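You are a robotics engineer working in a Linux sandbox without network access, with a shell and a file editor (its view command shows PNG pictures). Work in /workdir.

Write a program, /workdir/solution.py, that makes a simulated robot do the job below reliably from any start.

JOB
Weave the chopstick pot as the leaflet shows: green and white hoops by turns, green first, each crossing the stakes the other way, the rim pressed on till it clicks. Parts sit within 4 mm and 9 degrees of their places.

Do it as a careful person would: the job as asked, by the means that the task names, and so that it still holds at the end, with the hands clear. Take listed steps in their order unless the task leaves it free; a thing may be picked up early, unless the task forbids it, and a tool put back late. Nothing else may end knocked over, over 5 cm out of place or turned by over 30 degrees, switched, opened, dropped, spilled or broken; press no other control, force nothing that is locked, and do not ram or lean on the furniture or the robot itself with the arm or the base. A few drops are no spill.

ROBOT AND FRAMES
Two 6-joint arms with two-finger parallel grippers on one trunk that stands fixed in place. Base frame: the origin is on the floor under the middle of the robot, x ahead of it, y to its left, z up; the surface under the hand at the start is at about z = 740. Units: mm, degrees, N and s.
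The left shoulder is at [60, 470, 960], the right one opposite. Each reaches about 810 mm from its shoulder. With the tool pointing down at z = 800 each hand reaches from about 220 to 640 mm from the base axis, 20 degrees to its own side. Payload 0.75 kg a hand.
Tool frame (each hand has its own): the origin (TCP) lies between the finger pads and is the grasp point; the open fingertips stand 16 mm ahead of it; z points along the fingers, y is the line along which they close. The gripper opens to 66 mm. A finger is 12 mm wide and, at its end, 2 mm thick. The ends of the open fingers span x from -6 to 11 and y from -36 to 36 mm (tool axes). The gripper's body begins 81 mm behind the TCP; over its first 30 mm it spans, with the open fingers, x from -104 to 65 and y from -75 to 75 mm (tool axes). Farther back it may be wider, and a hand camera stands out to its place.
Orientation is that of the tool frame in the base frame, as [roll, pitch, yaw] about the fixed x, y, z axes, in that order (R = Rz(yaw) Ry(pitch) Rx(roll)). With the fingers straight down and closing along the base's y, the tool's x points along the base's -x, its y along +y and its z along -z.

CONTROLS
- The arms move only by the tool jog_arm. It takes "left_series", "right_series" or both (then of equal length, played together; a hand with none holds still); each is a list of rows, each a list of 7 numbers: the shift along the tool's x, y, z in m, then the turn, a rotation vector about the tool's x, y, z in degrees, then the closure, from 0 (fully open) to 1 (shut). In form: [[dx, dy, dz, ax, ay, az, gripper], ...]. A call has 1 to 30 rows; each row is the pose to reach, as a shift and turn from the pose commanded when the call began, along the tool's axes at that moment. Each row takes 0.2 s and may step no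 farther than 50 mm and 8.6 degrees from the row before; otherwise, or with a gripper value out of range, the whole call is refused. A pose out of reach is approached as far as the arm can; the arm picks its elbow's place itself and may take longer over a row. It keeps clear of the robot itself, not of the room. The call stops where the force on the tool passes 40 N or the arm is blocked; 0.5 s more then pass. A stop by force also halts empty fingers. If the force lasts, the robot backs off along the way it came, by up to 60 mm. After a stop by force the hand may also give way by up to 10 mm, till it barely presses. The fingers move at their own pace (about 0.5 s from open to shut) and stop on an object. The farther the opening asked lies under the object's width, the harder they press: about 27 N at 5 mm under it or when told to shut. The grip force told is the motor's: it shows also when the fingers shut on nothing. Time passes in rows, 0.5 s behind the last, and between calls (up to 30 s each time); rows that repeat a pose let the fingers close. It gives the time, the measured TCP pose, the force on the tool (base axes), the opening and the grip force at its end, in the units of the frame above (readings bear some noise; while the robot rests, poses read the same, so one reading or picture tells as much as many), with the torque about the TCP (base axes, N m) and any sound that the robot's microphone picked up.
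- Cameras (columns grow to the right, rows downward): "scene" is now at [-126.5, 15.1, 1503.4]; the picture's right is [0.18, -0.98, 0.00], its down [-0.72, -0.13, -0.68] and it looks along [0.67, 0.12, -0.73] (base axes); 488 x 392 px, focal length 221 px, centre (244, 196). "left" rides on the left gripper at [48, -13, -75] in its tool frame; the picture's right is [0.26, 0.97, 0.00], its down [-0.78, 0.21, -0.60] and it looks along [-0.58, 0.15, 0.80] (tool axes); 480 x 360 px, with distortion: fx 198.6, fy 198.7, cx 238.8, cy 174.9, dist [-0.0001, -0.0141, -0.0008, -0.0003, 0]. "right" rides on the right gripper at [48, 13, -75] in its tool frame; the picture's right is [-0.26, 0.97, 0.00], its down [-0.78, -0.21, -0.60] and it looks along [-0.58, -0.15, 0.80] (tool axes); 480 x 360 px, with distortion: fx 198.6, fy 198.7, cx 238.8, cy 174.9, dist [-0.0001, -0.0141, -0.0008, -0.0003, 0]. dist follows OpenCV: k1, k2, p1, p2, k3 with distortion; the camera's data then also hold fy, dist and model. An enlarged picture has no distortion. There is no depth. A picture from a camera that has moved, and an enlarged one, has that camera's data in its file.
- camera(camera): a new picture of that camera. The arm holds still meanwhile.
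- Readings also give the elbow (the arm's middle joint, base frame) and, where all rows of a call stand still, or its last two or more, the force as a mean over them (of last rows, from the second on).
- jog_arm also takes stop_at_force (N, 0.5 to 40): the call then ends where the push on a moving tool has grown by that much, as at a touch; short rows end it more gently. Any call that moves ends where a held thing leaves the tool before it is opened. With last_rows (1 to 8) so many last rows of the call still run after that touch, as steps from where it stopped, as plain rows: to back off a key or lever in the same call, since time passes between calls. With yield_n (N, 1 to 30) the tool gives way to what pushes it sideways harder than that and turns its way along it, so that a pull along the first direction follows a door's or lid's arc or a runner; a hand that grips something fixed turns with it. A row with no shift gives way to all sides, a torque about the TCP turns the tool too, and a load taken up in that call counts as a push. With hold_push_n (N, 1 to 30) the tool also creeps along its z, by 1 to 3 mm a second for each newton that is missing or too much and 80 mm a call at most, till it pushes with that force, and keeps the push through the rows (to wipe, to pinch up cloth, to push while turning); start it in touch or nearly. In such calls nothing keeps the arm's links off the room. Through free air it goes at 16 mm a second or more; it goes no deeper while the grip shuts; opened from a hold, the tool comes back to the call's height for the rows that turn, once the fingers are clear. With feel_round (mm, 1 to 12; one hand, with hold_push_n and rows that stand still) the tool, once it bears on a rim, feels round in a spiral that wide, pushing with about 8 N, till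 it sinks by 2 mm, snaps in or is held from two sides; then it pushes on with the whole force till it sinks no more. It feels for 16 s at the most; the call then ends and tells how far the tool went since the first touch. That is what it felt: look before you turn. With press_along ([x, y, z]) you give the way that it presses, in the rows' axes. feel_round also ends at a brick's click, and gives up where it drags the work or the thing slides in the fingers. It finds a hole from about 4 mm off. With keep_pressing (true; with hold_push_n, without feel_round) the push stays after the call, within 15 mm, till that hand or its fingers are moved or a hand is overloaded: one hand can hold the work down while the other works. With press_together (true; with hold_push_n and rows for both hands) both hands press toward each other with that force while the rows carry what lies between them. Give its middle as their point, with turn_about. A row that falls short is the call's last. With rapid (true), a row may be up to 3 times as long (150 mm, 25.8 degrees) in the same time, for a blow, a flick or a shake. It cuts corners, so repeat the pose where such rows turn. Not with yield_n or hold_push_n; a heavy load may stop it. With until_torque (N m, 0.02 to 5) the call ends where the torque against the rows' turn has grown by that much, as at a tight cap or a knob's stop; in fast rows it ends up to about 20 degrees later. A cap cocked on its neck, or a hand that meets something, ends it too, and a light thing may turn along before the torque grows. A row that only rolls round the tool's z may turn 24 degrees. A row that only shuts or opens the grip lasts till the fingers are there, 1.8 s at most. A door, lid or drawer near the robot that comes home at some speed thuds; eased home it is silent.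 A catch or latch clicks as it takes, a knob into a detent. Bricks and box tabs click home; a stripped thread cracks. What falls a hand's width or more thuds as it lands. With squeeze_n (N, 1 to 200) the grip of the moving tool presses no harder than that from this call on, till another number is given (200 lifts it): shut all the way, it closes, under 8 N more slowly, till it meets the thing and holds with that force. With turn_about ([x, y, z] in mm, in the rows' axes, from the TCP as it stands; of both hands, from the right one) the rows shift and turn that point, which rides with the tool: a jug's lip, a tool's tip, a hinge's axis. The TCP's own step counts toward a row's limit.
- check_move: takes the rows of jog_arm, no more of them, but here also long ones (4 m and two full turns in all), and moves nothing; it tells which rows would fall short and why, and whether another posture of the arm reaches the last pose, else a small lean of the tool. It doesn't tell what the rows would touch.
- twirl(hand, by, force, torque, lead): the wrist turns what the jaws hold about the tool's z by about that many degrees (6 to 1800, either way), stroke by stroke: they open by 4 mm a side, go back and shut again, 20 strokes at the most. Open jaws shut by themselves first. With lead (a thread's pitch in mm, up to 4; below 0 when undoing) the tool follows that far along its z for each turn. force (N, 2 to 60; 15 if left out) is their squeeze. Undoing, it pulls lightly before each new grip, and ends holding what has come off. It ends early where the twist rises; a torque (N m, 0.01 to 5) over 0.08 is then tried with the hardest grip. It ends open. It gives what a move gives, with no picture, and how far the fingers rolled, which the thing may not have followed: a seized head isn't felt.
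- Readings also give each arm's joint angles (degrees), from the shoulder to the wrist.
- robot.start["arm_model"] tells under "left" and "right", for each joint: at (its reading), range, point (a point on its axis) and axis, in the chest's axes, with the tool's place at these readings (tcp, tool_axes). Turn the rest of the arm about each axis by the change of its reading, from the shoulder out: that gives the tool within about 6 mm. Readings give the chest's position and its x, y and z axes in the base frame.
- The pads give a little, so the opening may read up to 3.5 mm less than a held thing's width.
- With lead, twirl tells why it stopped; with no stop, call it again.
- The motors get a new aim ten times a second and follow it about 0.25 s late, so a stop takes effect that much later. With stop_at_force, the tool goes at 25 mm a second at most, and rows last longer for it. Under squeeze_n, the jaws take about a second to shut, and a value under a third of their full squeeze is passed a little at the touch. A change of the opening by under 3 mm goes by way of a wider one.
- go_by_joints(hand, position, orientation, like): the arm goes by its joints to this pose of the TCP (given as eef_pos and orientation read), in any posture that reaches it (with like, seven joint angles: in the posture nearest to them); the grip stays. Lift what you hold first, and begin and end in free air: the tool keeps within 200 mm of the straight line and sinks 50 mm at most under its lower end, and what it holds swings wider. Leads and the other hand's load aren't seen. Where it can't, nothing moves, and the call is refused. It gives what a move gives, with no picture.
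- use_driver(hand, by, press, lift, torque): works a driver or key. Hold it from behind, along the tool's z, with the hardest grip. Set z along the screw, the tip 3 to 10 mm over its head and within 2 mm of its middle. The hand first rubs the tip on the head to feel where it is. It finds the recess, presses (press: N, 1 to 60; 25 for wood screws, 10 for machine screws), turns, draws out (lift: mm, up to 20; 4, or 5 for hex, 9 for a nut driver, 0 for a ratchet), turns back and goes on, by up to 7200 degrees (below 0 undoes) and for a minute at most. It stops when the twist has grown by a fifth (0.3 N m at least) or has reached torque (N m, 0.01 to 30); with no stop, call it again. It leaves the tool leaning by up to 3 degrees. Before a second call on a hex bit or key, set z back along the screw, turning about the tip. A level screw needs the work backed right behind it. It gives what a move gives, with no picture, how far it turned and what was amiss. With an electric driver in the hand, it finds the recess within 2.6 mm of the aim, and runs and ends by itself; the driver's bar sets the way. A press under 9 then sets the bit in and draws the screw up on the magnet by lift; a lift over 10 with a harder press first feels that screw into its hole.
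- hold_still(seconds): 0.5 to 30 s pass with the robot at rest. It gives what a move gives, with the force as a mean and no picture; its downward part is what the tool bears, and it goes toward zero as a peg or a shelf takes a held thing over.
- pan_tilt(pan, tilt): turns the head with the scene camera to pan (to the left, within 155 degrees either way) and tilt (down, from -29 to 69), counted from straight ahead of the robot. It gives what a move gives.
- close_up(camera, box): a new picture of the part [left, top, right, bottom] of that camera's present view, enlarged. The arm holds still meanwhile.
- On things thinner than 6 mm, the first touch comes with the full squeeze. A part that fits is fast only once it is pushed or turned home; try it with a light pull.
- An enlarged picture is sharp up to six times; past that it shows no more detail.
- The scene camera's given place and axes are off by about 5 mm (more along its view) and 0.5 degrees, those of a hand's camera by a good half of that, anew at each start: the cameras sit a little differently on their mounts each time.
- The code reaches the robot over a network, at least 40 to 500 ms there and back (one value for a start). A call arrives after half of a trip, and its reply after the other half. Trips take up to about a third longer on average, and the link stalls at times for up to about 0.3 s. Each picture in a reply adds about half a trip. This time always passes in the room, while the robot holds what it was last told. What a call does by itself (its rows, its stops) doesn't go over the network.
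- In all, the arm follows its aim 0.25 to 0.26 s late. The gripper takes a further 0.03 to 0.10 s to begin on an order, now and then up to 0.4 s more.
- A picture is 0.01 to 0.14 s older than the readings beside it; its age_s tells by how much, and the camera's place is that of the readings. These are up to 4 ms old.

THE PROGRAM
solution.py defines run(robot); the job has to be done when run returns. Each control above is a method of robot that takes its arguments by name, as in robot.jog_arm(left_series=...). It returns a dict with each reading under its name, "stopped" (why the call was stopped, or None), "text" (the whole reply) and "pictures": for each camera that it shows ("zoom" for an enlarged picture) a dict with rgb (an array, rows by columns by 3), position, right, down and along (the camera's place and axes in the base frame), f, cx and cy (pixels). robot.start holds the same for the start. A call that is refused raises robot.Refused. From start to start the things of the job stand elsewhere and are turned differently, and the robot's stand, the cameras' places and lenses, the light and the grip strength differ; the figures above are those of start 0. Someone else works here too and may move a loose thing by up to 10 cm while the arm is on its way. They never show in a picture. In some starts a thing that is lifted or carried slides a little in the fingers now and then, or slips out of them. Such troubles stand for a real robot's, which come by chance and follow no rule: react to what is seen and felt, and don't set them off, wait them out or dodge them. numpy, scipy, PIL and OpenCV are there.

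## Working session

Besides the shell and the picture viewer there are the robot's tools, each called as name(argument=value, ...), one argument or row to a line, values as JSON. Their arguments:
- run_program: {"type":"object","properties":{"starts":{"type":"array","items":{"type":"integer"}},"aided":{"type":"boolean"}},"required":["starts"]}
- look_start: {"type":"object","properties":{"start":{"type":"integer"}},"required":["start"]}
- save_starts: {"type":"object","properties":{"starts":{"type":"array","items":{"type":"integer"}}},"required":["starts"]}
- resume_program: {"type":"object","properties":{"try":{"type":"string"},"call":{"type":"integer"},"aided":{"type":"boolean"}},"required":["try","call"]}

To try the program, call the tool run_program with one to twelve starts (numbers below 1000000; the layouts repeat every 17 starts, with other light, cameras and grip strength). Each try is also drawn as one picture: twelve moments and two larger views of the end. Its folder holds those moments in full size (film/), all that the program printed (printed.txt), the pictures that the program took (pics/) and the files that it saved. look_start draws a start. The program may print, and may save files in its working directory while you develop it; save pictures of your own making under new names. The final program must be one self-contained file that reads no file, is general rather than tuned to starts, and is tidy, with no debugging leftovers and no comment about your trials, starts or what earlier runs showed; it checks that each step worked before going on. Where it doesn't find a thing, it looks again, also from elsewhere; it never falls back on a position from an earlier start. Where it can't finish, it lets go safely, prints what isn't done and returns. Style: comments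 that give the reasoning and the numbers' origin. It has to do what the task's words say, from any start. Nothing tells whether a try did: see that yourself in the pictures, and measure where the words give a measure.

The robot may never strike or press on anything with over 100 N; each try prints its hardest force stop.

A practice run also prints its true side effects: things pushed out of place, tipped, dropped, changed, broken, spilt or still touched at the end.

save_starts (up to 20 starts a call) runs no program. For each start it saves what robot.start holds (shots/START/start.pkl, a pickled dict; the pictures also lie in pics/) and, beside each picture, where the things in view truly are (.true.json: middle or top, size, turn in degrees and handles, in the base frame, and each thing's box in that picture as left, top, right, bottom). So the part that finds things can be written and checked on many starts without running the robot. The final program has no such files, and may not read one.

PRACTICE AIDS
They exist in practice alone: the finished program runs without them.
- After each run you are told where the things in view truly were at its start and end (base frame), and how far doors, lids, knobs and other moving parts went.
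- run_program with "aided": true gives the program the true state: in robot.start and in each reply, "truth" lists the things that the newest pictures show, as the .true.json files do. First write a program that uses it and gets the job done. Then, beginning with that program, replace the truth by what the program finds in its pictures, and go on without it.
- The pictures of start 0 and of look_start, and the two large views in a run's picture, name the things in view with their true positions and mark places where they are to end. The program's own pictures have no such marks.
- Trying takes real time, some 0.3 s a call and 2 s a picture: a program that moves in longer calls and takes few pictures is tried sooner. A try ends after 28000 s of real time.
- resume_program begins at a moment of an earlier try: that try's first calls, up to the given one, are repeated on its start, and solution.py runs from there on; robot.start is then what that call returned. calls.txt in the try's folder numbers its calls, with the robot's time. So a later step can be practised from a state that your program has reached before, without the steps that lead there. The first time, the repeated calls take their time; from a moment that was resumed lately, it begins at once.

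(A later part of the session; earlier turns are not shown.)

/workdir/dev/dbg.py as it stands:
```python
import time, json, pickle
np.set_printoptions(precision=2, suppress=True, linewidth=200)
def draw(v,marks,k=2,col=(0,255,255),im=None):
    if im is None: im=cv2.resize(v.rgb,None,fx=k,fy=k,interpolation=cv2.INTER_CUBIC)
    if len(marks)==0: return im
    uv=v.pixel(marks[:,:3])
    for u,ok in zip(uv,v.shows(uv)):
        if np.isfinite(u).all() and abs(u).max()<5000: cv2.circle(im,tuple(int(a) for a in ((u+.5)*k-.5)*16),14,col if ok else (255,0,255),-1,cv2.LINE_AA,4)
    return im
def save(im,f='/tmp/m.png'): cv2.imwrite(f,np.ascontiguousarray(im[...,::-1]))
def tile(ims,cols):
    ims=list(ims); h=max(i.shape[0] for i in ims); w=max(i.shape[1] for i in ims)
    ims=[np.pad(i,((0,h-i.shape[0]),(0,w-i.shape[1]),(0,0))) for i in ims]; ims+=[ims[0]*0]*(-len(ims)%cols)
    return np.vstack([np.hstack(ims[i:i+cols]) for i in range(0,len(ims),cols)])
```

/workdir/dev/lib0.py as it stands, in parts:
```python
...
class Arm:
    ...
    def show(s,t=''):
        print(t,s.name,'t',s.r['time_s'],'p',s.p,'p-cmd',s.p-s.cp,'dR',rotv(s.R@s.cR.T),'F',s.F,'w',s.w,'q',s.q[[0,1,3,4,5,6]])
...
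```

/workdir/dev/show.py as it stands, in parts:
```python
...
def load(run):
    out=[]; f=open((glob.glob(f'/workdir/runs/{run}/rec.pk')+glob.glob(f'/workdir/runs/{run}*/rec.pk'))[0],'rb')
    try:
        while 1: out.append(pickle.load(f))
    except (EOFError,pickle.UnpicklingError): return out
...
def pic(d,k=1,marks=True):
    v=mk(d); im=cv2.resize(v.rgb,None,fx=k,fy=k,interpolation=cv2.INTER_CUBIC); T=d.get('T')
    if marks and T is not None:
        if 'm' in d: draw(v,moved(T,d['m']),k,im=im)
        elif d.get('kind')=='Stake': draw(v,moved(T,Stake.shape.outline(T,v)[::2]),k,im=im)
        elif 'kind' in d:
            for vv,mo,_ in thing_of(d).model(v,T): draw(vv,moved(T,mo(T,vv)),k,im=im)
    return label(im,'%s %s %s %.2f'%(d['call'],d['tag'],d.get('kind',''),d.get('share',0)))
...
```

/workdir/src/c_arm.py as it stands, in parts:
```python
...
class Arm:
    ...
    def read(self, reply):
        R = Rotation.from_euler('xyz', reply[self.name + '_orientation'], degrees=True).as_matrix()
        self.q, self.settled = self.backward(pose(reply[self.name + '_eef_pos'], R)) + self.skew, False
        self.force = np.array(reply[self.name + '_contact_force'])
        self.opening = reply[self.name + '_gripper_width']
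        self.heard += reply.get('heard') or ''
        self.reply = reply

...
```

run_program(
  starts=[0,3,7,8,9,11,14,15,16,5],
  aided=true,
)

```text
start 0: the program ran to its end; ended at 716 s after 280 calls; force stops 0; side effects: none; picture: runs/022_start0/film.png
truly, at the start (base frame, mm): wooden pot foot middle [526.0, 181.0, 753.0], turned 86.0 degrees; bamboo stake middle [310.0, 258.0, 821.0], turned -68.0 degrees; bamboo stake middle [319.0, 235.0, 821.0], turned -68.0 degrees; bamboo stake middle [331.0, 206.0, 821.0], turned -68.0 degrees; bamboo stake middle [340.0, 183.0, 821.0], turned -68.0 degrees; bamboo stake middle [351.0, 154.0, 821.0], turned -68.0 degrees; bamboo stake middle [360.0, 131.0, 821.0], turned -68.0 degrees; bamboo stake middle [371.0, 105.0, 821.0], turned -68.0 degrees; bamboo stake middle [382.0, 76.0, 821.0], turned -68.0 degrees; strap hoop middle [316.0, 427.0, 747.0], turned 166.0 degrees; strap hoop middle [322.0, -92.0, 747.0], turned 7.0 degrees; strap hoop middle [352.0, 580.0, 747.0], turned -101.0 degrees; strap hoop middle [358.0, -214.0, 747.0], turned 179.0 degrees; strap hoop middle [576.0, 377.0, 747.0], turned -9.0 degrees; strap hoop middle [449.0, -60.0, 747.0], turned -26.0 degrees; strap hoop middle [583.0, 504.0, 747.0], turned -68.0 degrees
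truly, at the end (base frame, mm): wooden pot foot middle [526.0, 181.0, 753.0], turned 86.0 degrees; bamboo stake middle [310.0, 258.0, 821.0], turned -68.0 degrees; bamboo stake middle [319.0, 235.0, 821.0], turned -68.0 degrees; bamboo stake middle [331.0, 206.0, 821.0], turned -68.0 degrees; bamboo stake middle [340.0, 183.0, 821.0], turned -68.0 degrees; bamboo stake middle [351.0, 154.0, 821.0], turned -68.0 degrees; bamboo stake middle [360.0, 131.0, 821.0], turned -68.0 degrees; bamboo stake middle [371.0, 105.0, 821.0], turned -68.0 degrees; bamboo stake middle [382.0, 76.0, 821.0], turned -68.0 degrees; strap hoop middle [316.0, 427.0, 747.0], turned 166.0 degrees; strap hoop middle [322.0, -92.0, 747.0], turned 7.0 degrees; strap hoop middle [352.0, 580.0, 747.0], turned -101.0 degrees; strap hoop middle [358.0, -214.0, 747.0], turned 179.0 degrees; strap hoop middle [576.0, 377.0, 747.0], turned -9.0 degrees; strap hoop middle [449.0, -60.0, 747.0], turned -26.0 degrees; strap hoop middle [583.0, 504.0, 747.0], turned -68.0 degrees
Trying again: found no rack.
Trying again: found no rack.
Trying again: found no rack.
Trying again: found no rack.
Trying again: found no rack.
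Trying again: found no rack.
Not done: 8 stakes and 8 hoops are missing, and the rim is not pressed on.
calls 280 time 716.2

start 3: the program ran to its end; ended at 1485 s after 674 calls; force stops 0; side effects: none; picture: runs/022_start3/film.png
truly, at the start (base frame, mm): wooden pot foot middle [465.0, 210.0, 753.0], turned 4.0 degrees; bamboo stake middle [331.0, 222.0, 821.0], turned -115.0 degrees; bamboo stake middle [321.0, 200.0, 821.0], turned -115.0 degrees; bamboo stake middle [307.0, 172.0, 821.0], turned -115.0 degrees; bamboo stake middle [297.0, 149.0, 821.0], turned -115.0 degrees; bamboo stake middle [284.0, 121.0, 821.0], turned -115.0 degrees; bamboo stake middle [273.0, 99.0, 821.0], turned -115.0 degrees; bamboo stake middle [262.0, 73.0, 821.0], turned -115.0 degrees; bamboo stake middle [248.0, 45.0, 821.0], turned -115.0 degrees; strap hoop middle [260.0, 345.0, 747.0], turned -77.0 degrees; strap hoop middle [293.0, -44.0, 747.0], turned -84.0 degrees; strap hoop middle [310.0, 471.0, 747.0], turned 74.0 degrees; strap hoop middle [274.0, -171.0, 747.0], turned -36.0 degrees; strap hoop middle [450.0, 367.0, 747.0], turned 12.0 degrees; strap hoop middle [412.0, -49.0, 747.0], turned 170.0 degrees; strap hoop middle [575.0, 571.0, 747.0], turned -77.0 degrees
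truly, at the end (base frame, mm): wooden pot foot middle [459.0, 214.0, 753.0], turned 5.0 degrees; bamboo stake middle [489.0, 189.0, 819.0], turned -40.0 degrees; bamboo stake middle [498.0, 217.0, 819.0], turned -175.0 degrees; bamboo stake middle [463.0, 176.0, 819.0], turned -85.0 degrees; bamboo stake middle [484.0, 243.0, 819.0], turned -130.0 degrees; bamboo stake middle [434.0, 184.0, 819.0], turned -130.0 degrees; bamboo stake middle [456.0, 252.0, 819.0], turned -85.0 degrees; bamboo stake middle [421.0, 211.0, 819.0], turned -175.0 degrees; bamboo stake middle [430.0, 239.0, 819.0], turned 140.0 degrees; strap hoop middle [459.0, 214.0, 773.0], turned -85.0 degrees; strap hoop middle [459.0, 214.0, 788.0], turned -36.0 degrees; strap hoop middle [460.0, 215.0, 833.0], turned 5.0 degrees; strap hoop middle [459.0, 214.0, 848.0], turned 50.0 degrees; strap hoop middle [460.0, 213.0, 803.0], turned 0.0 degrees; strap hoop middle [460.0, 214.0, 818.0], turned -128.0 degrees; strap hoop middle [455.0, 214.0, 863.0], turned -85.0 degrees
Trying again: the white hoop is not where it was.
Trying again: the fingers missed the rim.
Trying again: no way to take a rim.
Trying again: no way to take a rim.
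Trying again: no way to take a rim.
Trying again: no way to take a rim.
Trying again: no way to take a rim.
Not done: 0 stakes and 0 hoops are missing, and the rim is not pressed on.
calls 674 time 1485.1

start 7: the program ran to its end; ended at 1389 s after 671 calls; force stops 0; side effects: none; picture: runs/022_start7/film.png
truly, at the start (base frame, mm): wooden pot foot middle [431.0, 101.0, 753.0], turned -73.0 degrees; bamboo stake middle [318.0, 288.0, 821.0], turned -96.0 degrees; bamboo stake middle [316.0, 264.0, 821.0], turned -96.0 degrees; bamboo stake middle [312.0, 233.0, 821.0], turned -96.0 degrees; bamboo stake middle [309.0, 208.0, 821.0], turned -96.0 degrees; bamboo stake middle [306.0, 177.0, 821.0], turned -96.0 degrees; bamboo stake middle [303.0, 153.0, 821.0], turned -96.0 degrees; bamboo stake middle [300.0, 125.0, 821.0], turned -96.0 degrees; bamboo stake middle [297.0, 94.0, 821.0], turned -96.0 degrees; strap hoop middle [407.0, 231.0, 747.0], turned -178.0 degrees; strap hoop middle [399.0, -152.0, 747.0], turned -46.0 degrees; strap hoop middle [342.0, 495.0, 747.0], turned -80.0 degrees; strap hoop middle [339.0, -289.0, 747.0], turned 153.0 degrees; strap hoop middle [537.0, 278.0, 747.0], turned -68.0 degrees; strap hoop middle [448.0, -26.0, 747.0], turned -100.0 degrees; strap hoop middle [559.0, 419.0, 747.0], turned -141.0 degrees
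truly, at the end (base frame, mm): wooden pot foot middle [424.0, 108.0, 753.0], turned -72.0 degrees; bamboo stake middle [457.0, 91.0, 819.0], turned 152.0 degrees; bamboo stake middle [435.0, 72.0, 819.0], turned -72.0 degrees; bamboo stake middle [460.0, 120.0, 819.0], turned -162.0 degrees; bamboo stake middle [406.0, 75.0, 819.0], turned -117.0 degrees; bamboo stake middle [442.0, 142.0, 819.0], turned -117.0 degrees; bamboo stake middle [388.0, 97.0, 819.0], turned -162.0 degrees; bamboo stake middle [412.0, 145.0, 819.0], turned -72.0 degrees; bamboo stake middle [390.0, 126.0, 819.0], turned 153.0 degrees; strap hoop middle [421.0, 109.0, 863.0], turned -162.0 degrees; strap hoop middle [424.0, 109.0, 818.0], turned -117.0 degrees; strap hoop middle [423.0, 110.0, 833.0], turned -72.0 degrees; strap hoop middle [423.0, 110.0, 848.0], turned 151.0 degrees; strap hoop middle [423.0, 109.0, 803.0], turned -73.0 degrees; strap hoop middle [424.0, 109.0, 788.0], turned -118.0 degrees; strap hoop middle [424.0, 110.0, 878.0], turned 61.0 degrees
Trying again: no way to take a rim.
Trying again: no way to take a rim.
Trying again: no way to take a rim.
Trying again: no way to take a rim.
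Trying again: no way to take a rim.
Trying again: no way to take a rim.
Not done: 0 stakes and 0 hoops are missing, and the rim is not pressed on.
calls 671 time 1389.1

start 8: the program ran to its end; ended at 1773 s after 864 calls; force stops 0; side effects: none; picture: runs/022_start8/film.png
truly, at the start (base frame, mm): wooden pot foot middle [404.0, 167.0, 753.0], turned 152.0 degrees; bamboo stake middle [250.0, 304.0, 821.0], turned -99.0 degrees; bamboo stake middle [246.0, 280.0, 821.0], turned -99.0 degrees; bamboo stake middle [241.0, 249.0, 821.0], turned -99.0 degrees; bamboo stake middle [237.0, 225.0, 821.0], turned -99.0 degrees; bamboo stake middle [232.0, 194.0, 821.0], turned -99.0 degrees; bamboo stake middle [228.0, 170.0, 821.0], turned -99.0 degrees; bamboo stake middle [223.0, 142.0, 821.0], turned -99.0 degrees; bamboo stake middle [218.0, 111.0, 821.0], turned -99.0 degrees; strap hoop middle [250.0, 431.0, 747.0], turned -109.0 degrees; strap hoop middle [259.0, 0.0, 747.0], turned -90.0 degrees; strap hoop middle [250.0, 642.0, 747.0], turned -157.0 degrees; strap hoop middle [246.0, -212.0, 747.0], turned -113.0 degrees; strap hoop middle [400.0, 341.0, 747.0], turned 136.0 degrees; strap hoop middle [380.0, 18.0, 747.0], turned 149.0 degrees; strap hoop middle [412.0, 532.0, 747.0], turned -43.0 degrees
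truly, at the end (base frame, mm): wooden pot foot middle [398.0, 174.0, 753.0], turned 155.0 degrees; bamboo stake middle [432.0, 158.0, 819.0], turned 155.0 degrees; bamboo stake middle [411.0, 138.0, 819.0], turned -70.0 degrees; bamboo stake middle [434.0, 187.0, 819.0], turned -160.0 degrees; bamboo stake middle [382.0, 140.0, 819.0], turned -115.0 degrees; bamboo stake middle [414.0, 208.0, 819.0], turned -115.0 degrees; bamboo stake middle [362.0, 161.0, 819.0], turned -160.0 degrees; bamboo stake middle [384.0, 210.0, 819.0], turned -70.0 degrees; bamboo stake middle [364.0, 190.0, 819.0], turned 155.0 degrees; strap hoop middle [397.0, 174.0, 833.0], turned -70.0 degrees; strap hoop middle [398.0, 175.0, 788.0], turned -116.0 degrees; strap hoop middle [397.0, 174.0, 863.0], turned 110.0 degrees; strap hoop middle [398.0, 174.0, 848.0], turned -115.0 degrees; strap hoop middle [398.0, 173.0, 803.0], turned 109.0 degrees; strap hoop middle [398.0, 175.0, 818.0], turned 153.0 degrees; strap hoop middle [398.0, 174.0, 773.0], turned -70.0 degrees
Trying again: the foot is not where it was.
Trying again: the foot is not where it was.
Trying again: the rim is not seen in the fingers.
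Trying again: the rim is not where it was.
Trying again: the rim is nowhere near its old place.
Trying again: the foot is not where it was.
Trying again: the fingers missed the rim.
Trying again: the foot is not where it was.
Not done: 0 stakes and 0 hoops are missing, and the rim is not pressed on.
calls 864 time 1773.1

start 9: the program ran to its end; ended at 734 s after 282 calls; force stops 0; side effects: none; picture: runs/022_start9/film.png
truly, at the start (base frame, mm): wooden pot foot middle [559.0, 46.0, 753.0], turned -73.0 degrees; bamboo stake middle [331.0, 108.0, 821.0], turned -84.0 degrees; bamboo stake middle [334.0, 83.0, 821.0], turned -84.0 degrees; bamboo stake middle [337.0, 52.0, 821.0], turned -84.0 degrees; bamboo stake middle [339.0, 27.0, 821.0], turned -84.0 degrees; bamboo stake middle [342.0, -4.0, 821.0], turned -84.0 degrees; bamboo stake middle [344.0, -28.0, 821.0], turned -84.0 degrees; bamboo stake middle [347.0, -56.0, 821.0], turned -84.0 degrees; bamboo stake middle [350.0, -88.0, 821.0], turned -84.0 degrees; strap hoop middle [332.0, 271.0, 747.0], turned -102.0 degrees; strap hoop middle [366.0, -203.0, 747.0], turned -86.0 degrees; strap hoop middle [405.0, 454.0, 747.0], turned 79.0 degrees; strap hoop middle [357.0, -324.0, 747.0], turned 125.0 degrees; strap hoop middle [500.0, 207.0, 747.0], turned -67.0 degrees; strap hoop middle [487.0, -95.0, 747.0], turned -106.0 degrees; strap hoop middle [605.0, 354.0, 747.0], turned 148.0 degrees
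truly, at the end (base frame, mm): wooden pot foot middle [559.0, 46.0, 753.0], turned -73.0 degrees; bamboo stake middle [331.0, 108.0, 821.0], turned -84.0 degrees; bamboo stake middle [334.0, 83.0, 821.0], turned -84.0 degrees; bamboo stake middle [337.0, 52.0, 821.0], turned -84.0 degrees; bamboo stake middle [339.0, 27.0, 821.0], turned -84.0 degrees; bamboo stake middle [342.0, -4.0, 821.0], turned -84.0 degrees; bamboo stake middle [344.0, -28.0, 821.0], turned -84.0 degrees; bamboo stake middle [347.0, -56.0, 821.0], turned -84.0 degrees; bamboo stake middle [350.0, -88.0, 821.0], turned -84.0 degrees; strap hoop middle [332.0, 271.0, 747.0], turned -102.0 degrees; strap hoop middle [366.0, -203.0, 747.0], turned -86.0 degrees; strap hoop middle [405.0, 454.0, 747.0], turned 79.0 degrees; strap hoop middle [357.0, -324.0, 747.0], turned 125.0 degrees; strap hoop middle [500.0, 207.0, 747.0], turned -67.0 degrees; strap hoop middle [487.0, -95.0, 747.0], turned -106.0 degrees; strap hoop middle [605.0, 354.0, 747.0], turned 148.0 degrees
Trying again: found no rack.
Trying again: found no rack.
Trying again: found no rack.
Trying again: found no rack.
Trying again: found no rack.
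Trying again: found no rack.
Not done: 8 stakes and 8 hoops are missing, and the rim is not pressed on.
calls 282 time 733.4

start 11: the program ran to its end; ended at 730 s after 281 calls; force stops 0; side effects: none; picture: runs/022_start11/film.png
truly, at the start (base frame, mm): wooden pot foot middle [655.0, 114.0, 753.0], turned -122.0 degrees; bamboo stake middle [346.0, 112.0, 821.0], turned -78.0 degrees; bamboo stake middle [351.0, 88.0, 821.0], turned -78.0 degrees; bamboo stake middle [358.0, 57.0, 821.0], turned -78.0 degrees; bamboo stake middle [364.0, 33.0, 821.0], turned -78.0 degrees; bamboo stake middle [370.0, 2.0, 821.0], turned -78.0 degrees; bamboo stake middle [376.0, -22.0, 821.0], turned -78.0 degrees; bamboo stake middle [382.0, -49.0, 821.0], turned -78.0 degrees; bamboo stake middle [388.0, -80.0, 821.0], turned -78.0 degrees; strap hoop middle [385.0, 220.0, 747.0], turned -82.0 degrees; strap hoop middle [506.0, -66.0, 747.0], turned -88.0 degrees; strap hoop middle [387.0, 368.0, 747.0], turned -73.0 degrees; strap hoop middle [398.0, -299.0, 747.0], turned -38.0 degrees; strap hoop middle [506.0, 199.0, 747.0], turned -90.0 degrees; strap hoop middle [484.0, -177.0, 747.0], turned 7.0 degrees; strap hoop middle [576.0, 336.0, 747.0], turned 69.0 degrees
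truly, at the end (base frame, mm): wooden pot foot middle [655.0, 114.0, 753.0], turned -122.0 degrees; bamboo stake middle [346.0, 112.0, 821.0], turned -78.0 degrees; bamboo stake middle [351.0, 88.0, 821.0], turned -78.0 degrees; bamboo stake middle [358.0, 57.0, 821.0], turned -78.0 degrees; bamboo stake middle [364.0, 33.0, 821.0], turned -78.0 degrees; bamboo stake middle [370.0, 2.0, 821.0], turned -78.0 degrees; bamboo stake middle [376.0, -22.0, 821.0], turned -78.0 degrees; bamboo stake middle [382.0, -49.0, 821.0], turned -78.0 degrees; bamboo stake middle [388.0, -80.0, 821.0], turned -78.0 degrees; strap hoop middle [385.0, 220.0, 747.0], turned -82.0 degrees; strap hoop middle [506.0, -66.0, 747.0], turned -88.0 degrees; strap hoop middle [387.0, 368.0, 747.0], turned -73.0 degrees; strap hoop middle [398.0, -299.0, 747.0], turned -38.0 degrees; strap hoop middle [506.0, 199.0, 747.0], turned -90.0 degrees; strap hoop middle [484.0, -177.0, 747.0], turned 7.0 degrees; strap hoop middle [576.0, 336.0, 747.0], turned 69.0 degrees
Trying again: found no rack.
Trying again: found no rack.
Trying again: found no rack.
Trying again: found no rack.
Trying again: found no rack.
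Trying again: found no rack.
Not done: 8 stakes and 8 hoops are missing, and the rim is not pressed on.
calls 281 time 730.3

start 14: the program ran to its end; ended at 810 s after 281 calls; force stops 0; side effects: none; picture: runs/022_start14/film.png
truly, at the start (base frame, mm): wooden pot foot middle [454.0, 93.0, 753.0], turned 69.0 degrees; bamboo stake middle [275.0, 176.0, 821.0], turned -90.0 degrees; bamboo stake middle [275.0, 152.0, 821.0], turned -90.0 degrees; bamboo stake middle [275.0, 120.0, 821.0], turned -90.0 degrees; bamboo stake middle [275.0, 96.0, 821.0], turned -90.0 degrees; bamboo stake middle [275.0, 64.0, 821.0], turned -90.0 degrees; bamboo stake middle [275.0, 40.0, 821.0], turned -90.0 degrees; bamboo stake middle [275.0, 12.0, 821.0], turned -90.0 degrees; bamboo stake middle [275.0, -20.0, 821.0], turned -90.0 degrees; strap hoop middle [296.0, 299.0, 747.0], turned -151.0 degrees; strap hoop middle [269.0, -121.0, 747.0], turned 82.0 degrees; strap hoop middle [361.0, 463.0, 747.0], turned -20.0 degrees; strap hoop middle [335.0, -252.0, 747.0], turned -20.0 degrees; strap hoop middle [454.0, 247.0, 747.0], turned -171.0 degrees; strap hoop middle [423.0, -129.0, 747.0], turned 16.0 degrees; strap hoop middle [482.0, 373.0, 747.0], turned 11.0 degrees
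truly, at the end (base frame, mm): wooden pot foot middle [454.0, 93.0, 753.0], turned 69.0 degrees; bamboo stake middle [275.0, 176.0, 821.0], turned -90.0 degrees; bamboo stake middle [275.0, 152.0, 821.0], turned -90.0 degrees; bamboo stake middle [275.0, 120.0, 821.0], turned -90.0 degrees; bamboo stake middle [275.0, 96.0, 821.0], turned -90.0 degrees; bamboo stake middle [275.0, 64.0, 821.0], turned -90.0 degrees; bamboo stake middle [275.0, 40.0, 821.0], turned -90.0 degrees; bamboo stake middle [275.0, 12.0, 821.0], turned -90.0 degrees; bamboo stake middle [275.0, -20.0, 821.0], turned -90.0 degrees; strap hoop middle [296.0, 299.0, 747.0], turned -151.0 degrees; strap hoop middle [269.0, -121.0, 747.0], turned 82.0 degrees; strap hoop middle [361.0, 463.0, 747.0], turned -20.0 degrees; strap hoop middle [335.0, -252.0, 747.0], turned -20.0 degrees; strap hoop middle [454.0, 247.0, 747.0], turned -171.0 degrees; strap hoop middle [423.0, -129.0, 747.0], turned 16.0 degrees; strap hoop middle [482.0, 373.0, 747.0], turned 11.0 degrees
Trying again: found no rack.
Trying again: found no rack.
Trying again: found no rack.
Trying again: found no rack.
Trying again: found no rack.
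Trying again: found no rack.
Not done: 8 stakes and 8 hoops are missing, and the rim is not pressed on.
calls 281 time 809.9

start 15: the program ran to its end; ended at 1563 s after 832 calls; force stops 1, the hardest at 40 N; side effects: none; picture: runs/022_start15/film.png
truly, at the start (base frame, mm): wooden pot foot middle [409.0, 137.0, 753.0], turned 170.0 degrees; bamboo stake middle [221.0, 259.0, 821.0], turned -90.0 degrees; bamboo stake middle [222.0, 235.0, 821.0], turned -90.0 degrees; bamboo stake middle [222.0, 203.0, 821.0], turned -90.0 degrees; bamboo stake middle [222.0, 179.0, 821.0], turned -90.0 degrees; bamboo stake middle [222.0, 147.0, 821.0], turned -90.0 degrees; bamboo stake middle [222.0, 123.0, 821.0], turned -90.0 degrees; bamboo stake middle [222.0, 95.0, 821.0], turned -90.0 degrees; bamboo stake middle [222.0, 63.0, 821.0], turned -90.0 degrees; strap hoop middle [221.0, 336.0, 747.0], turned -89.0 degrees; strap hoop middle [235.0, -32.0, 747.0], turned 42.0 degrees; strap hoop middle [231.0, 455.0, 747.0], turned 47.0 degrees; strap hoop middle [295.0, -306.0, 747.0], turned -21.0 degrees; strap hoop middle [362.0, 338.0, 747.0], turned 66.0 degrees; strap hoop middle [368.0, -85.0, 747.0], turned -17.0 degrees; strap hoop middle [364.0, 508.0, 747.0], turned 14.0 degrees
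truly, at the end (base frame, mm): wooden pot foot middle [405.0, 142.0, 753.0], turned 174.0 degrees; bamboo stake middle [428.0, 113.0, 819.0], turned -51.0 degrees; bamboo stake middle [442.0, 139.0, 819.0], turned 174.0 degrees; bamboo stake middle [401.0, 105.0, 819.0], turned -96.0 degrees; bamboo stake middle [434.0, 166.0, 819.0], turned -141.0 degrees; bamboo stake middle [375.0, 118.0, 819.0], turned -141.0 degrees; bamboo stake middle [408.0, 180.0, 819.0], turned -96.0 degrees; bamboo stake middle [367.0, 146.0, 819.0], turned 174.0 degrees; bamboo stake middle [380.0, 172.0, 819.0], turned 129.0 degrees; strap hoop middle [403.0, 144.0, 863.0], turned -51.0 degrees; strap hoop middle [404.0, 143.0, 788.0], turned 84.0 degrees; strap hoop middle [404.0, 144.0, 803.0], turned 129.0 degrees; strap hoop middle [403.0, 144.0, 848.0], turned 84.0 degrees; strap hoop middle [405.0, 143.0, 773.0], turned 131.0 degrees; strap hoop middle [404.0, 144.0, 818.0], turned -6.0 degrees; strap hoop middle [403.0, 144.0, 833.0], turned -51.0 degrees
Trying again: the green hoop is not where it was.
Trying again: the white hoop does not go over the stakes.
The pot is woven, and its rim has clicked.
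calls 832 time 1562.8

start 16: the program ran to its end; ended at 723 s after 280 calls; force stops 0; side effects: none; picture: runs/022_start16/film.png
truly, at the start (base frame, mm): wooden pot foot middle [489.0, 231.0, 753.0], turned -8.0 degrees; bamboo stake middle [296.0, 353.0, 821.0], turned -104.0 degrees; bamboo stake middle [290.0, 329.0, 821.0], turned -104.0 degrees; bamboo stake middle [282.0, 299.0, 821.0], turned -104.0 degrees; bamboo stake middle [276.0, 275.0, 821.0], turned -104.0 degrees; bamboo stake middle [269.0, 244.0, 821.0], turned -104.0 degrees; bamboo stake middle [263.0, 221.0, 821.0], turned -104.0 degrees; bamboo stake middle [257.0, 193.0, 821.0], turned -104.0 degrees; bamboo stake middle [249.0, 163.0, 821.0], turned -104.0 degrees; strap hoop middle [401.0, 348.0, 747.0], turned -179.0 degrees; strap hoop middle [290.0, 11.0, 747.0], turned -96.0 degrees; strap hoop middle [302.0, 482.0, 747.0], turned -39.0 degrees; strap hoop middle [345.0, -153.0, 747.0], turned -27.0 degrees; strap hoop middle [554.0, 391.0, 747.0], turned 177.0 degrees; strap hoop middle [462.0, 86.0, 747.0], turned -9.0 degrees; strap hoop middle [428.0, 545.0, 747.0], turned 175.0 degrees
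truly, at the end (base frame, mm): wooden pot foot middle [489.0, 231.0, 753.0], turned -8.0 degrees; bamboo stake middle [296.0, 353.0, 821.0], turned -104.0 degrees; bamboo stake middle [290.0, 329.0, 821.0], turned -104.0 degrees; bamboo stake middle [282.0, 299.0, 821.0], turned -104.0 degrees; bamboo stake middle [276.0, 275.0, 821.0], turned -104.0 degrees; bamboo stake middle [269.0, 244.0, 821.0], turned -104.0 degrees; bamboo stake middle [263.0, 221.0, 821.0], turned -104.0 degrees; bamboo stake middle [257.0, 193.0, 821.0], turned -104.0 degrees; bamboo stake middle [249.0, 163.0, 821.0], turned -104.0 degrees; strap hoop middle [401.0, 348.0, 747.0], turned -179.0 degrees; strap hoop middle [290.0, 11.0, 747.0], turned -96.0 degrees; strap hoop middle [302.0, 482.0, 747.0], turned -39.0 degrees; strap hoop middle [345.0, -153.0, 747.0], turned -27.0 degrees; strap hoop middle [554.0, 391.0, 747.0], turned 177.0 degrees; strap hoop middle [462.0, 86.0, 747.0], turned -9.0 degrees; strap hoop middle [428.0, 545.0, 747.0], turned 175.0 degrees
Trying again: found no rack.
Trying again: found no rack.
Trying again: found no rack.
Trying again: found no rack.
Trying again: found no rack.
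Trying again: found no rack.
Not done: 8 stakes and 8 hoops are missing, and the rim is not pressed on.
calls 280 time 722.7

start 5: the program ran to its end; ended at 1505 s after 742 calls; force stops 0; side effects: none; picture: runs/022_start5/film.png
truly, at the start (base frame, mm): wooden pot foot middle [582.0, 120.0, 753.0], turned -68.0 degrees; bamboo stake middle [445.0, 201.0, 821.0], turned -92.0 degrees; bamboo stake middle [444.0, 176.0, 821.0], turned -92.0 degrees; bamboo stake middle [443.0, 145.0, 821.0], turned -92.0 degrees; bamboo stake middle [442.0, 120.0, 821.0], turned -92.0 degrees; bamboo stake middle [441.0, 89.0, 821.0], turned -92.0 degrees; bamboo stake middle [441.0, 64.0, 821.0], turned -92.0 degrees; bamboo stake middle [440.0, 36.0, 821.0], turned -92.0 degrees; bamboo stake middle [439.0, 5.0, 821.0], turned -92.0 degrees; strap hoop middle [354.0, 283.0, 747.0], turned -88.0 degrees; strap hoop middle [320.0, 0.0, 747.0], turned -63.0 degrees; strap hoop middle [327.0, 408.0, 747.0], turned 79.0 degrees; strap hoop middle [335.0, -292.0, 747.0], turned 54.0 degrees; strap hoop middle [532.0, 367.0, 747.0], turned 155.0 degrees; strap hoop middle [446.0, -115.0, 747.0], turned -14.0 degrees; strap hoop middle [493.0, 499.0, 747.0], turned -46.0 degrees
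truly, at the end (base frame, mm): wooden pot foot middle [507.0, 277.0, 753.0], turned -65.0 degrees; bamboo stake middle [542.0, 264.0, 819.0], turned -20.0 degrees; bamboo stake middle [472.0, 261.0, 819.0], turned -155.0 degrees; strap hoop middle [504.0, 278.0, 863.0], turned -65.0 degrees; strap hoop middle [507.0, 278.0, 788.0], turned -20.0 degrees; strap hoop middle [507.0, 279.0, 803.0], turned 25.0 degrees; strap hoop middle [505.0, 277.0, 848.0], turned 164.0 degrees; strap hoop middle [505.0, 279.0, 833.0], turned -65.0 degrees; strap hoop middle [508.0, 279.0, 818.0], turned 70.0 degrees; strap hoop middle [506.0, 278.0, 773.0], turned -64.0 degrees; strap hoop middle [506.0, 279.0, 878.0], turned -109.0 degrees; pot rim middle [603.0, -42.0, 747.0], turned 23.0 degrees; steel bar middle [325.0, -490.0, 746.0], turned -93.0 degrees; long strap middle [490.0, -483.0, 753.0], turned -90.0 degrees; long strap middle [490.0, -529.0, 753.0], turned -88.0 degrees; long strap middle [490.0, -437.0, 753.0], turned -91.0 degrees
Trying again: the white hoop is not where it was.
Trying again: no way to take a rim.
Trying again: no way to take a rim.
Trying again: no way to take a rim.
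Trying again: no way to take a rim.
Trying again: no way to take a rim.
Trying again: no way to take a rim.
Not done: 0 stakes and 0 hoops are missing, and the rim is not pressed on.
calls 742 time 1504.7
```

```bash
cd /workdir; awk '/take rim left False/{f=1} f' runs/022_start15/log.txt | grep -v "trim" | sed 's/\(see left [a-z]*\) \[[^]]*\] moved/\1/; s/\(\] 0\.[0-9]*\) \[.*/\1/' | cut -c1-170 | head -60; python3 - <<'E'
exec(open('/workdir/dev/show.py').read().split("if __name__")[0])
R=load('022_start15'); c0=[d['call'] for d in R if d.get('kind')=='Rim' and d['tag']=='held'][-8:][0]
ds=[d for d in R if 'png' in d and d['call']>=780]
print([(d['call'],d['tag']) for d in ds]); save(tile([pic(d) for d in (ds[:8]+ds[-8:])],4))
E
```

```text
 746  1408 take rim left False lean 0.0 [-61.81  60.44  58.4    3.65  62.21 -12.5 ]
 750  1421     see left rim [-11.94  22.02   5.76   0.57   0.81   0.12] 0.94
 752  1424     see left rim [-1.55  0.81 -3.82  0.13  1.54  0.1 ] 0.87
 754  1428   at [-1.13 -0.3  -1.71 -0.03 -0.2   0.1 ]
 757  1431     held rim [ 0.77  0.89  0.08 -0.25 -0.03 -2.94] 0.93 12.1
 757  1431 --- step
 757  1431 weave 8 rim 420 [-40.24  37.13  69.34   2.67  73.72 -10.8 ] side [  3.04 -37.98   7.21]
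 759  1437     see left foot [ 1.78  2.13 -2.16 -0.42 -0.03  0.27] 0.5
 761  1439     held rim [ 0.36  0.51 -0.82 -0.79  1.35 -1.22] 0.85 12.1
 762  1439     see left foot [ 0.1  -0.16  0.81 -0.32  0.03  0.62] 0.49
 764  1444     see left foot [ 0.1   0.32 -0.67  0.31  0.09 -0.49] 0.49
 764  1444      poised [0.67 0.62] 15.01
 764  1444    poised [-0.46 -1.38 15.   -1.27  1.17  0.41]
 765  1447    down [ 0.26 -0.34 -4.08  0.05 -0.27  0.43] [-4.8  3.   1.4]
 766  1447     see left foot [-0.33 -0.42  0.12 -1.02  0.13  0.14] 0.54
 767  1447     held rim [ 0.04 -0.02 -0.15  0.64  0.18  5.78] 0.87 12.1
 767  1447    seen [-1.37 -1.37 -4.72  1.03 -1.07  6.06] -5.69 -3.74
 767  1447    deep [-1.37 -1.37 -4.72  1.03 -1.07  6.06] [-4.8  3.   1.4]
 772  1456 --- step
 774  1459   rim [-1.72  0.15 -2.3   0.79  2.46 -4.08] 0.74
 776  1464   touch [-0.78 -0.03  1.48  0.02 -0.33  0.22] [ 2.4 -1.9  7.6] 
 777  1466   press 8 1 [-0.6   0.03  1.94  0.22 -0.24  0.12] [-1.3 -0.7 10.8] 
 780  1469   rim [-2.67 -0.73 -0.4  -0.36 -0.41  4.  ] 0.79
 782  1474   touch [-0.63 -0.61  3.19 -0.11 -0.21  0.04] [ 6.2 -6.5  7.8] 
 783  1476   press 8 -1 [-0.85 -0.81  3.87 -0.02 -0.31  0.03] [-0.4 -0.6 11.6] 
 784  1478   !! left None ['heard: snap'] {'heard': 'snap'}
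 786  1479   rim [-4.78  2.35 -1.42 -1.11  2.08  3.41] 0.7
 788  1483   touch [-0.25 -0.77  0.38 -0.07 -0.3   0.15] [ 3.7 -2.4  9.6] snap
 789  1486   press 14 1 [-0.19 -0.97  0.66  0.03 -0.41  0.14] [10.3 -9.9 20.6] snap
 792  1489   rim [-5.61  1.8   0.44 -0.8   0.42 -0.  ] 0.78
 794  1493   touch [-0.04 -0.26  1.21  0.   -0.1  -0.01] [ 3.8 -2.1  7.6] snap
 795  1495   press 14 -1 [ 0.23 -0.54  2.39  0.1   0.01 -0.11] [-2.   3.5 13.9] snap
 798  1498   rim [-4.89  1.56 -2.3  -0.23  3.07 -4.03] 0.8
 800  1503   touch [-0.2   0.15 -0.32  0.02 -0.52  0.13] [ 2.2 -1.8 11.4] snap
 801  1505   press 22 1 [ 0.18  0.18 -0.08  0.32 -0.73  0.11] [-0.1  0.6 21.7] snap
 804  1508   rim [-5.46  1.55  0.27 -0.94  0.61  0.  ] 0.75
 806  1512   touch [-1.04 -0.09  2.14  0.01  0.09  0.11] [ 7.7 -7.  11.3] snap
 807  1514   press 22 -1 [-0.94 -0.23  2.48  0.31  0.08  0.1 ] [ 4.7 -3.8 24.1] snap
 810  1518   rim [-5.12  1.83 -2.15 -0.2   2.93  4.22] 0.73
 815  1529   touch [-0.51 -0.32 -0.45 -0.06 -0.2   0.06] [ 4.2 -3.7 13. ] snap
 816  1531   !! left stopped in row 7 (left hand): the force on the tool passed its limit at 40 N (the readings are from after the stop); the commanded pose is now the me
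 816  1531   press 30 1 [-0.18 -0.53 -0.39  0.14 -0.2  -0.14] [-3.3  3.7  0.1] snap
 817  1532   !! left None ['stops so far: 1, the hardest at 40 N'] {}
 818  1534   !! left None ['stops so far: 1, the hardest at 40 N'] {}
 819  1534   rim [-5.56  1.8   0.2  -0.8   0.76 -0.  ] 0.78
 820  1536   !! left None ['stops so far: 1, the hardest at 40 N'] {}
 821  1539   !! left None ['stops so far: 1, the hardest at 40 N'] {}
 822  1541   !! left None ['stops so far: 1, the hardest at 40 N'] {}
 823  1543   !! left None ['stops so far: 1, the hardest at 40 N'] {}
 823  1543   touch [-1.07 -0.4   1.97  0.   -0.09 -0.11] [ 3.6 -3.   8.9] snap
 824  1545   !! left None ['stops so far: 1, the hardest at 40 N'] {}
 824  1545   press 30 -1 [-0.95 -0.68  2.33  0.2  -0.09 -0.31] [ 5.2 -1.1 28.3] snap
 825  1547   !! left None ['stops so far: 1, the hardest at 40 N'] {}
 826  1552   !! left None ['stops so far: 1, the hardest at 40 N'] {}
 828  1555   !! left None ['stops so far: 1, the hardest at 40 N'] {}
 830  1557   !! left None ['stops so far: 1, the hardest at 40 N'] {}
 831  1558 rise left [ 0.03  0.29  0.63 -0.27 -0.14  0.23]
 832  1563   !! left None ['stops so far: 1, the hardest at 40 N'] {}
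[(780, 'rim'), (786, 'rim'), (792, 'rim'), (798, 'rim'), (804, 'rim'), (810, 'rim'), (819, 'rim'), (827, 'woven'), (829, 'woven')]
```

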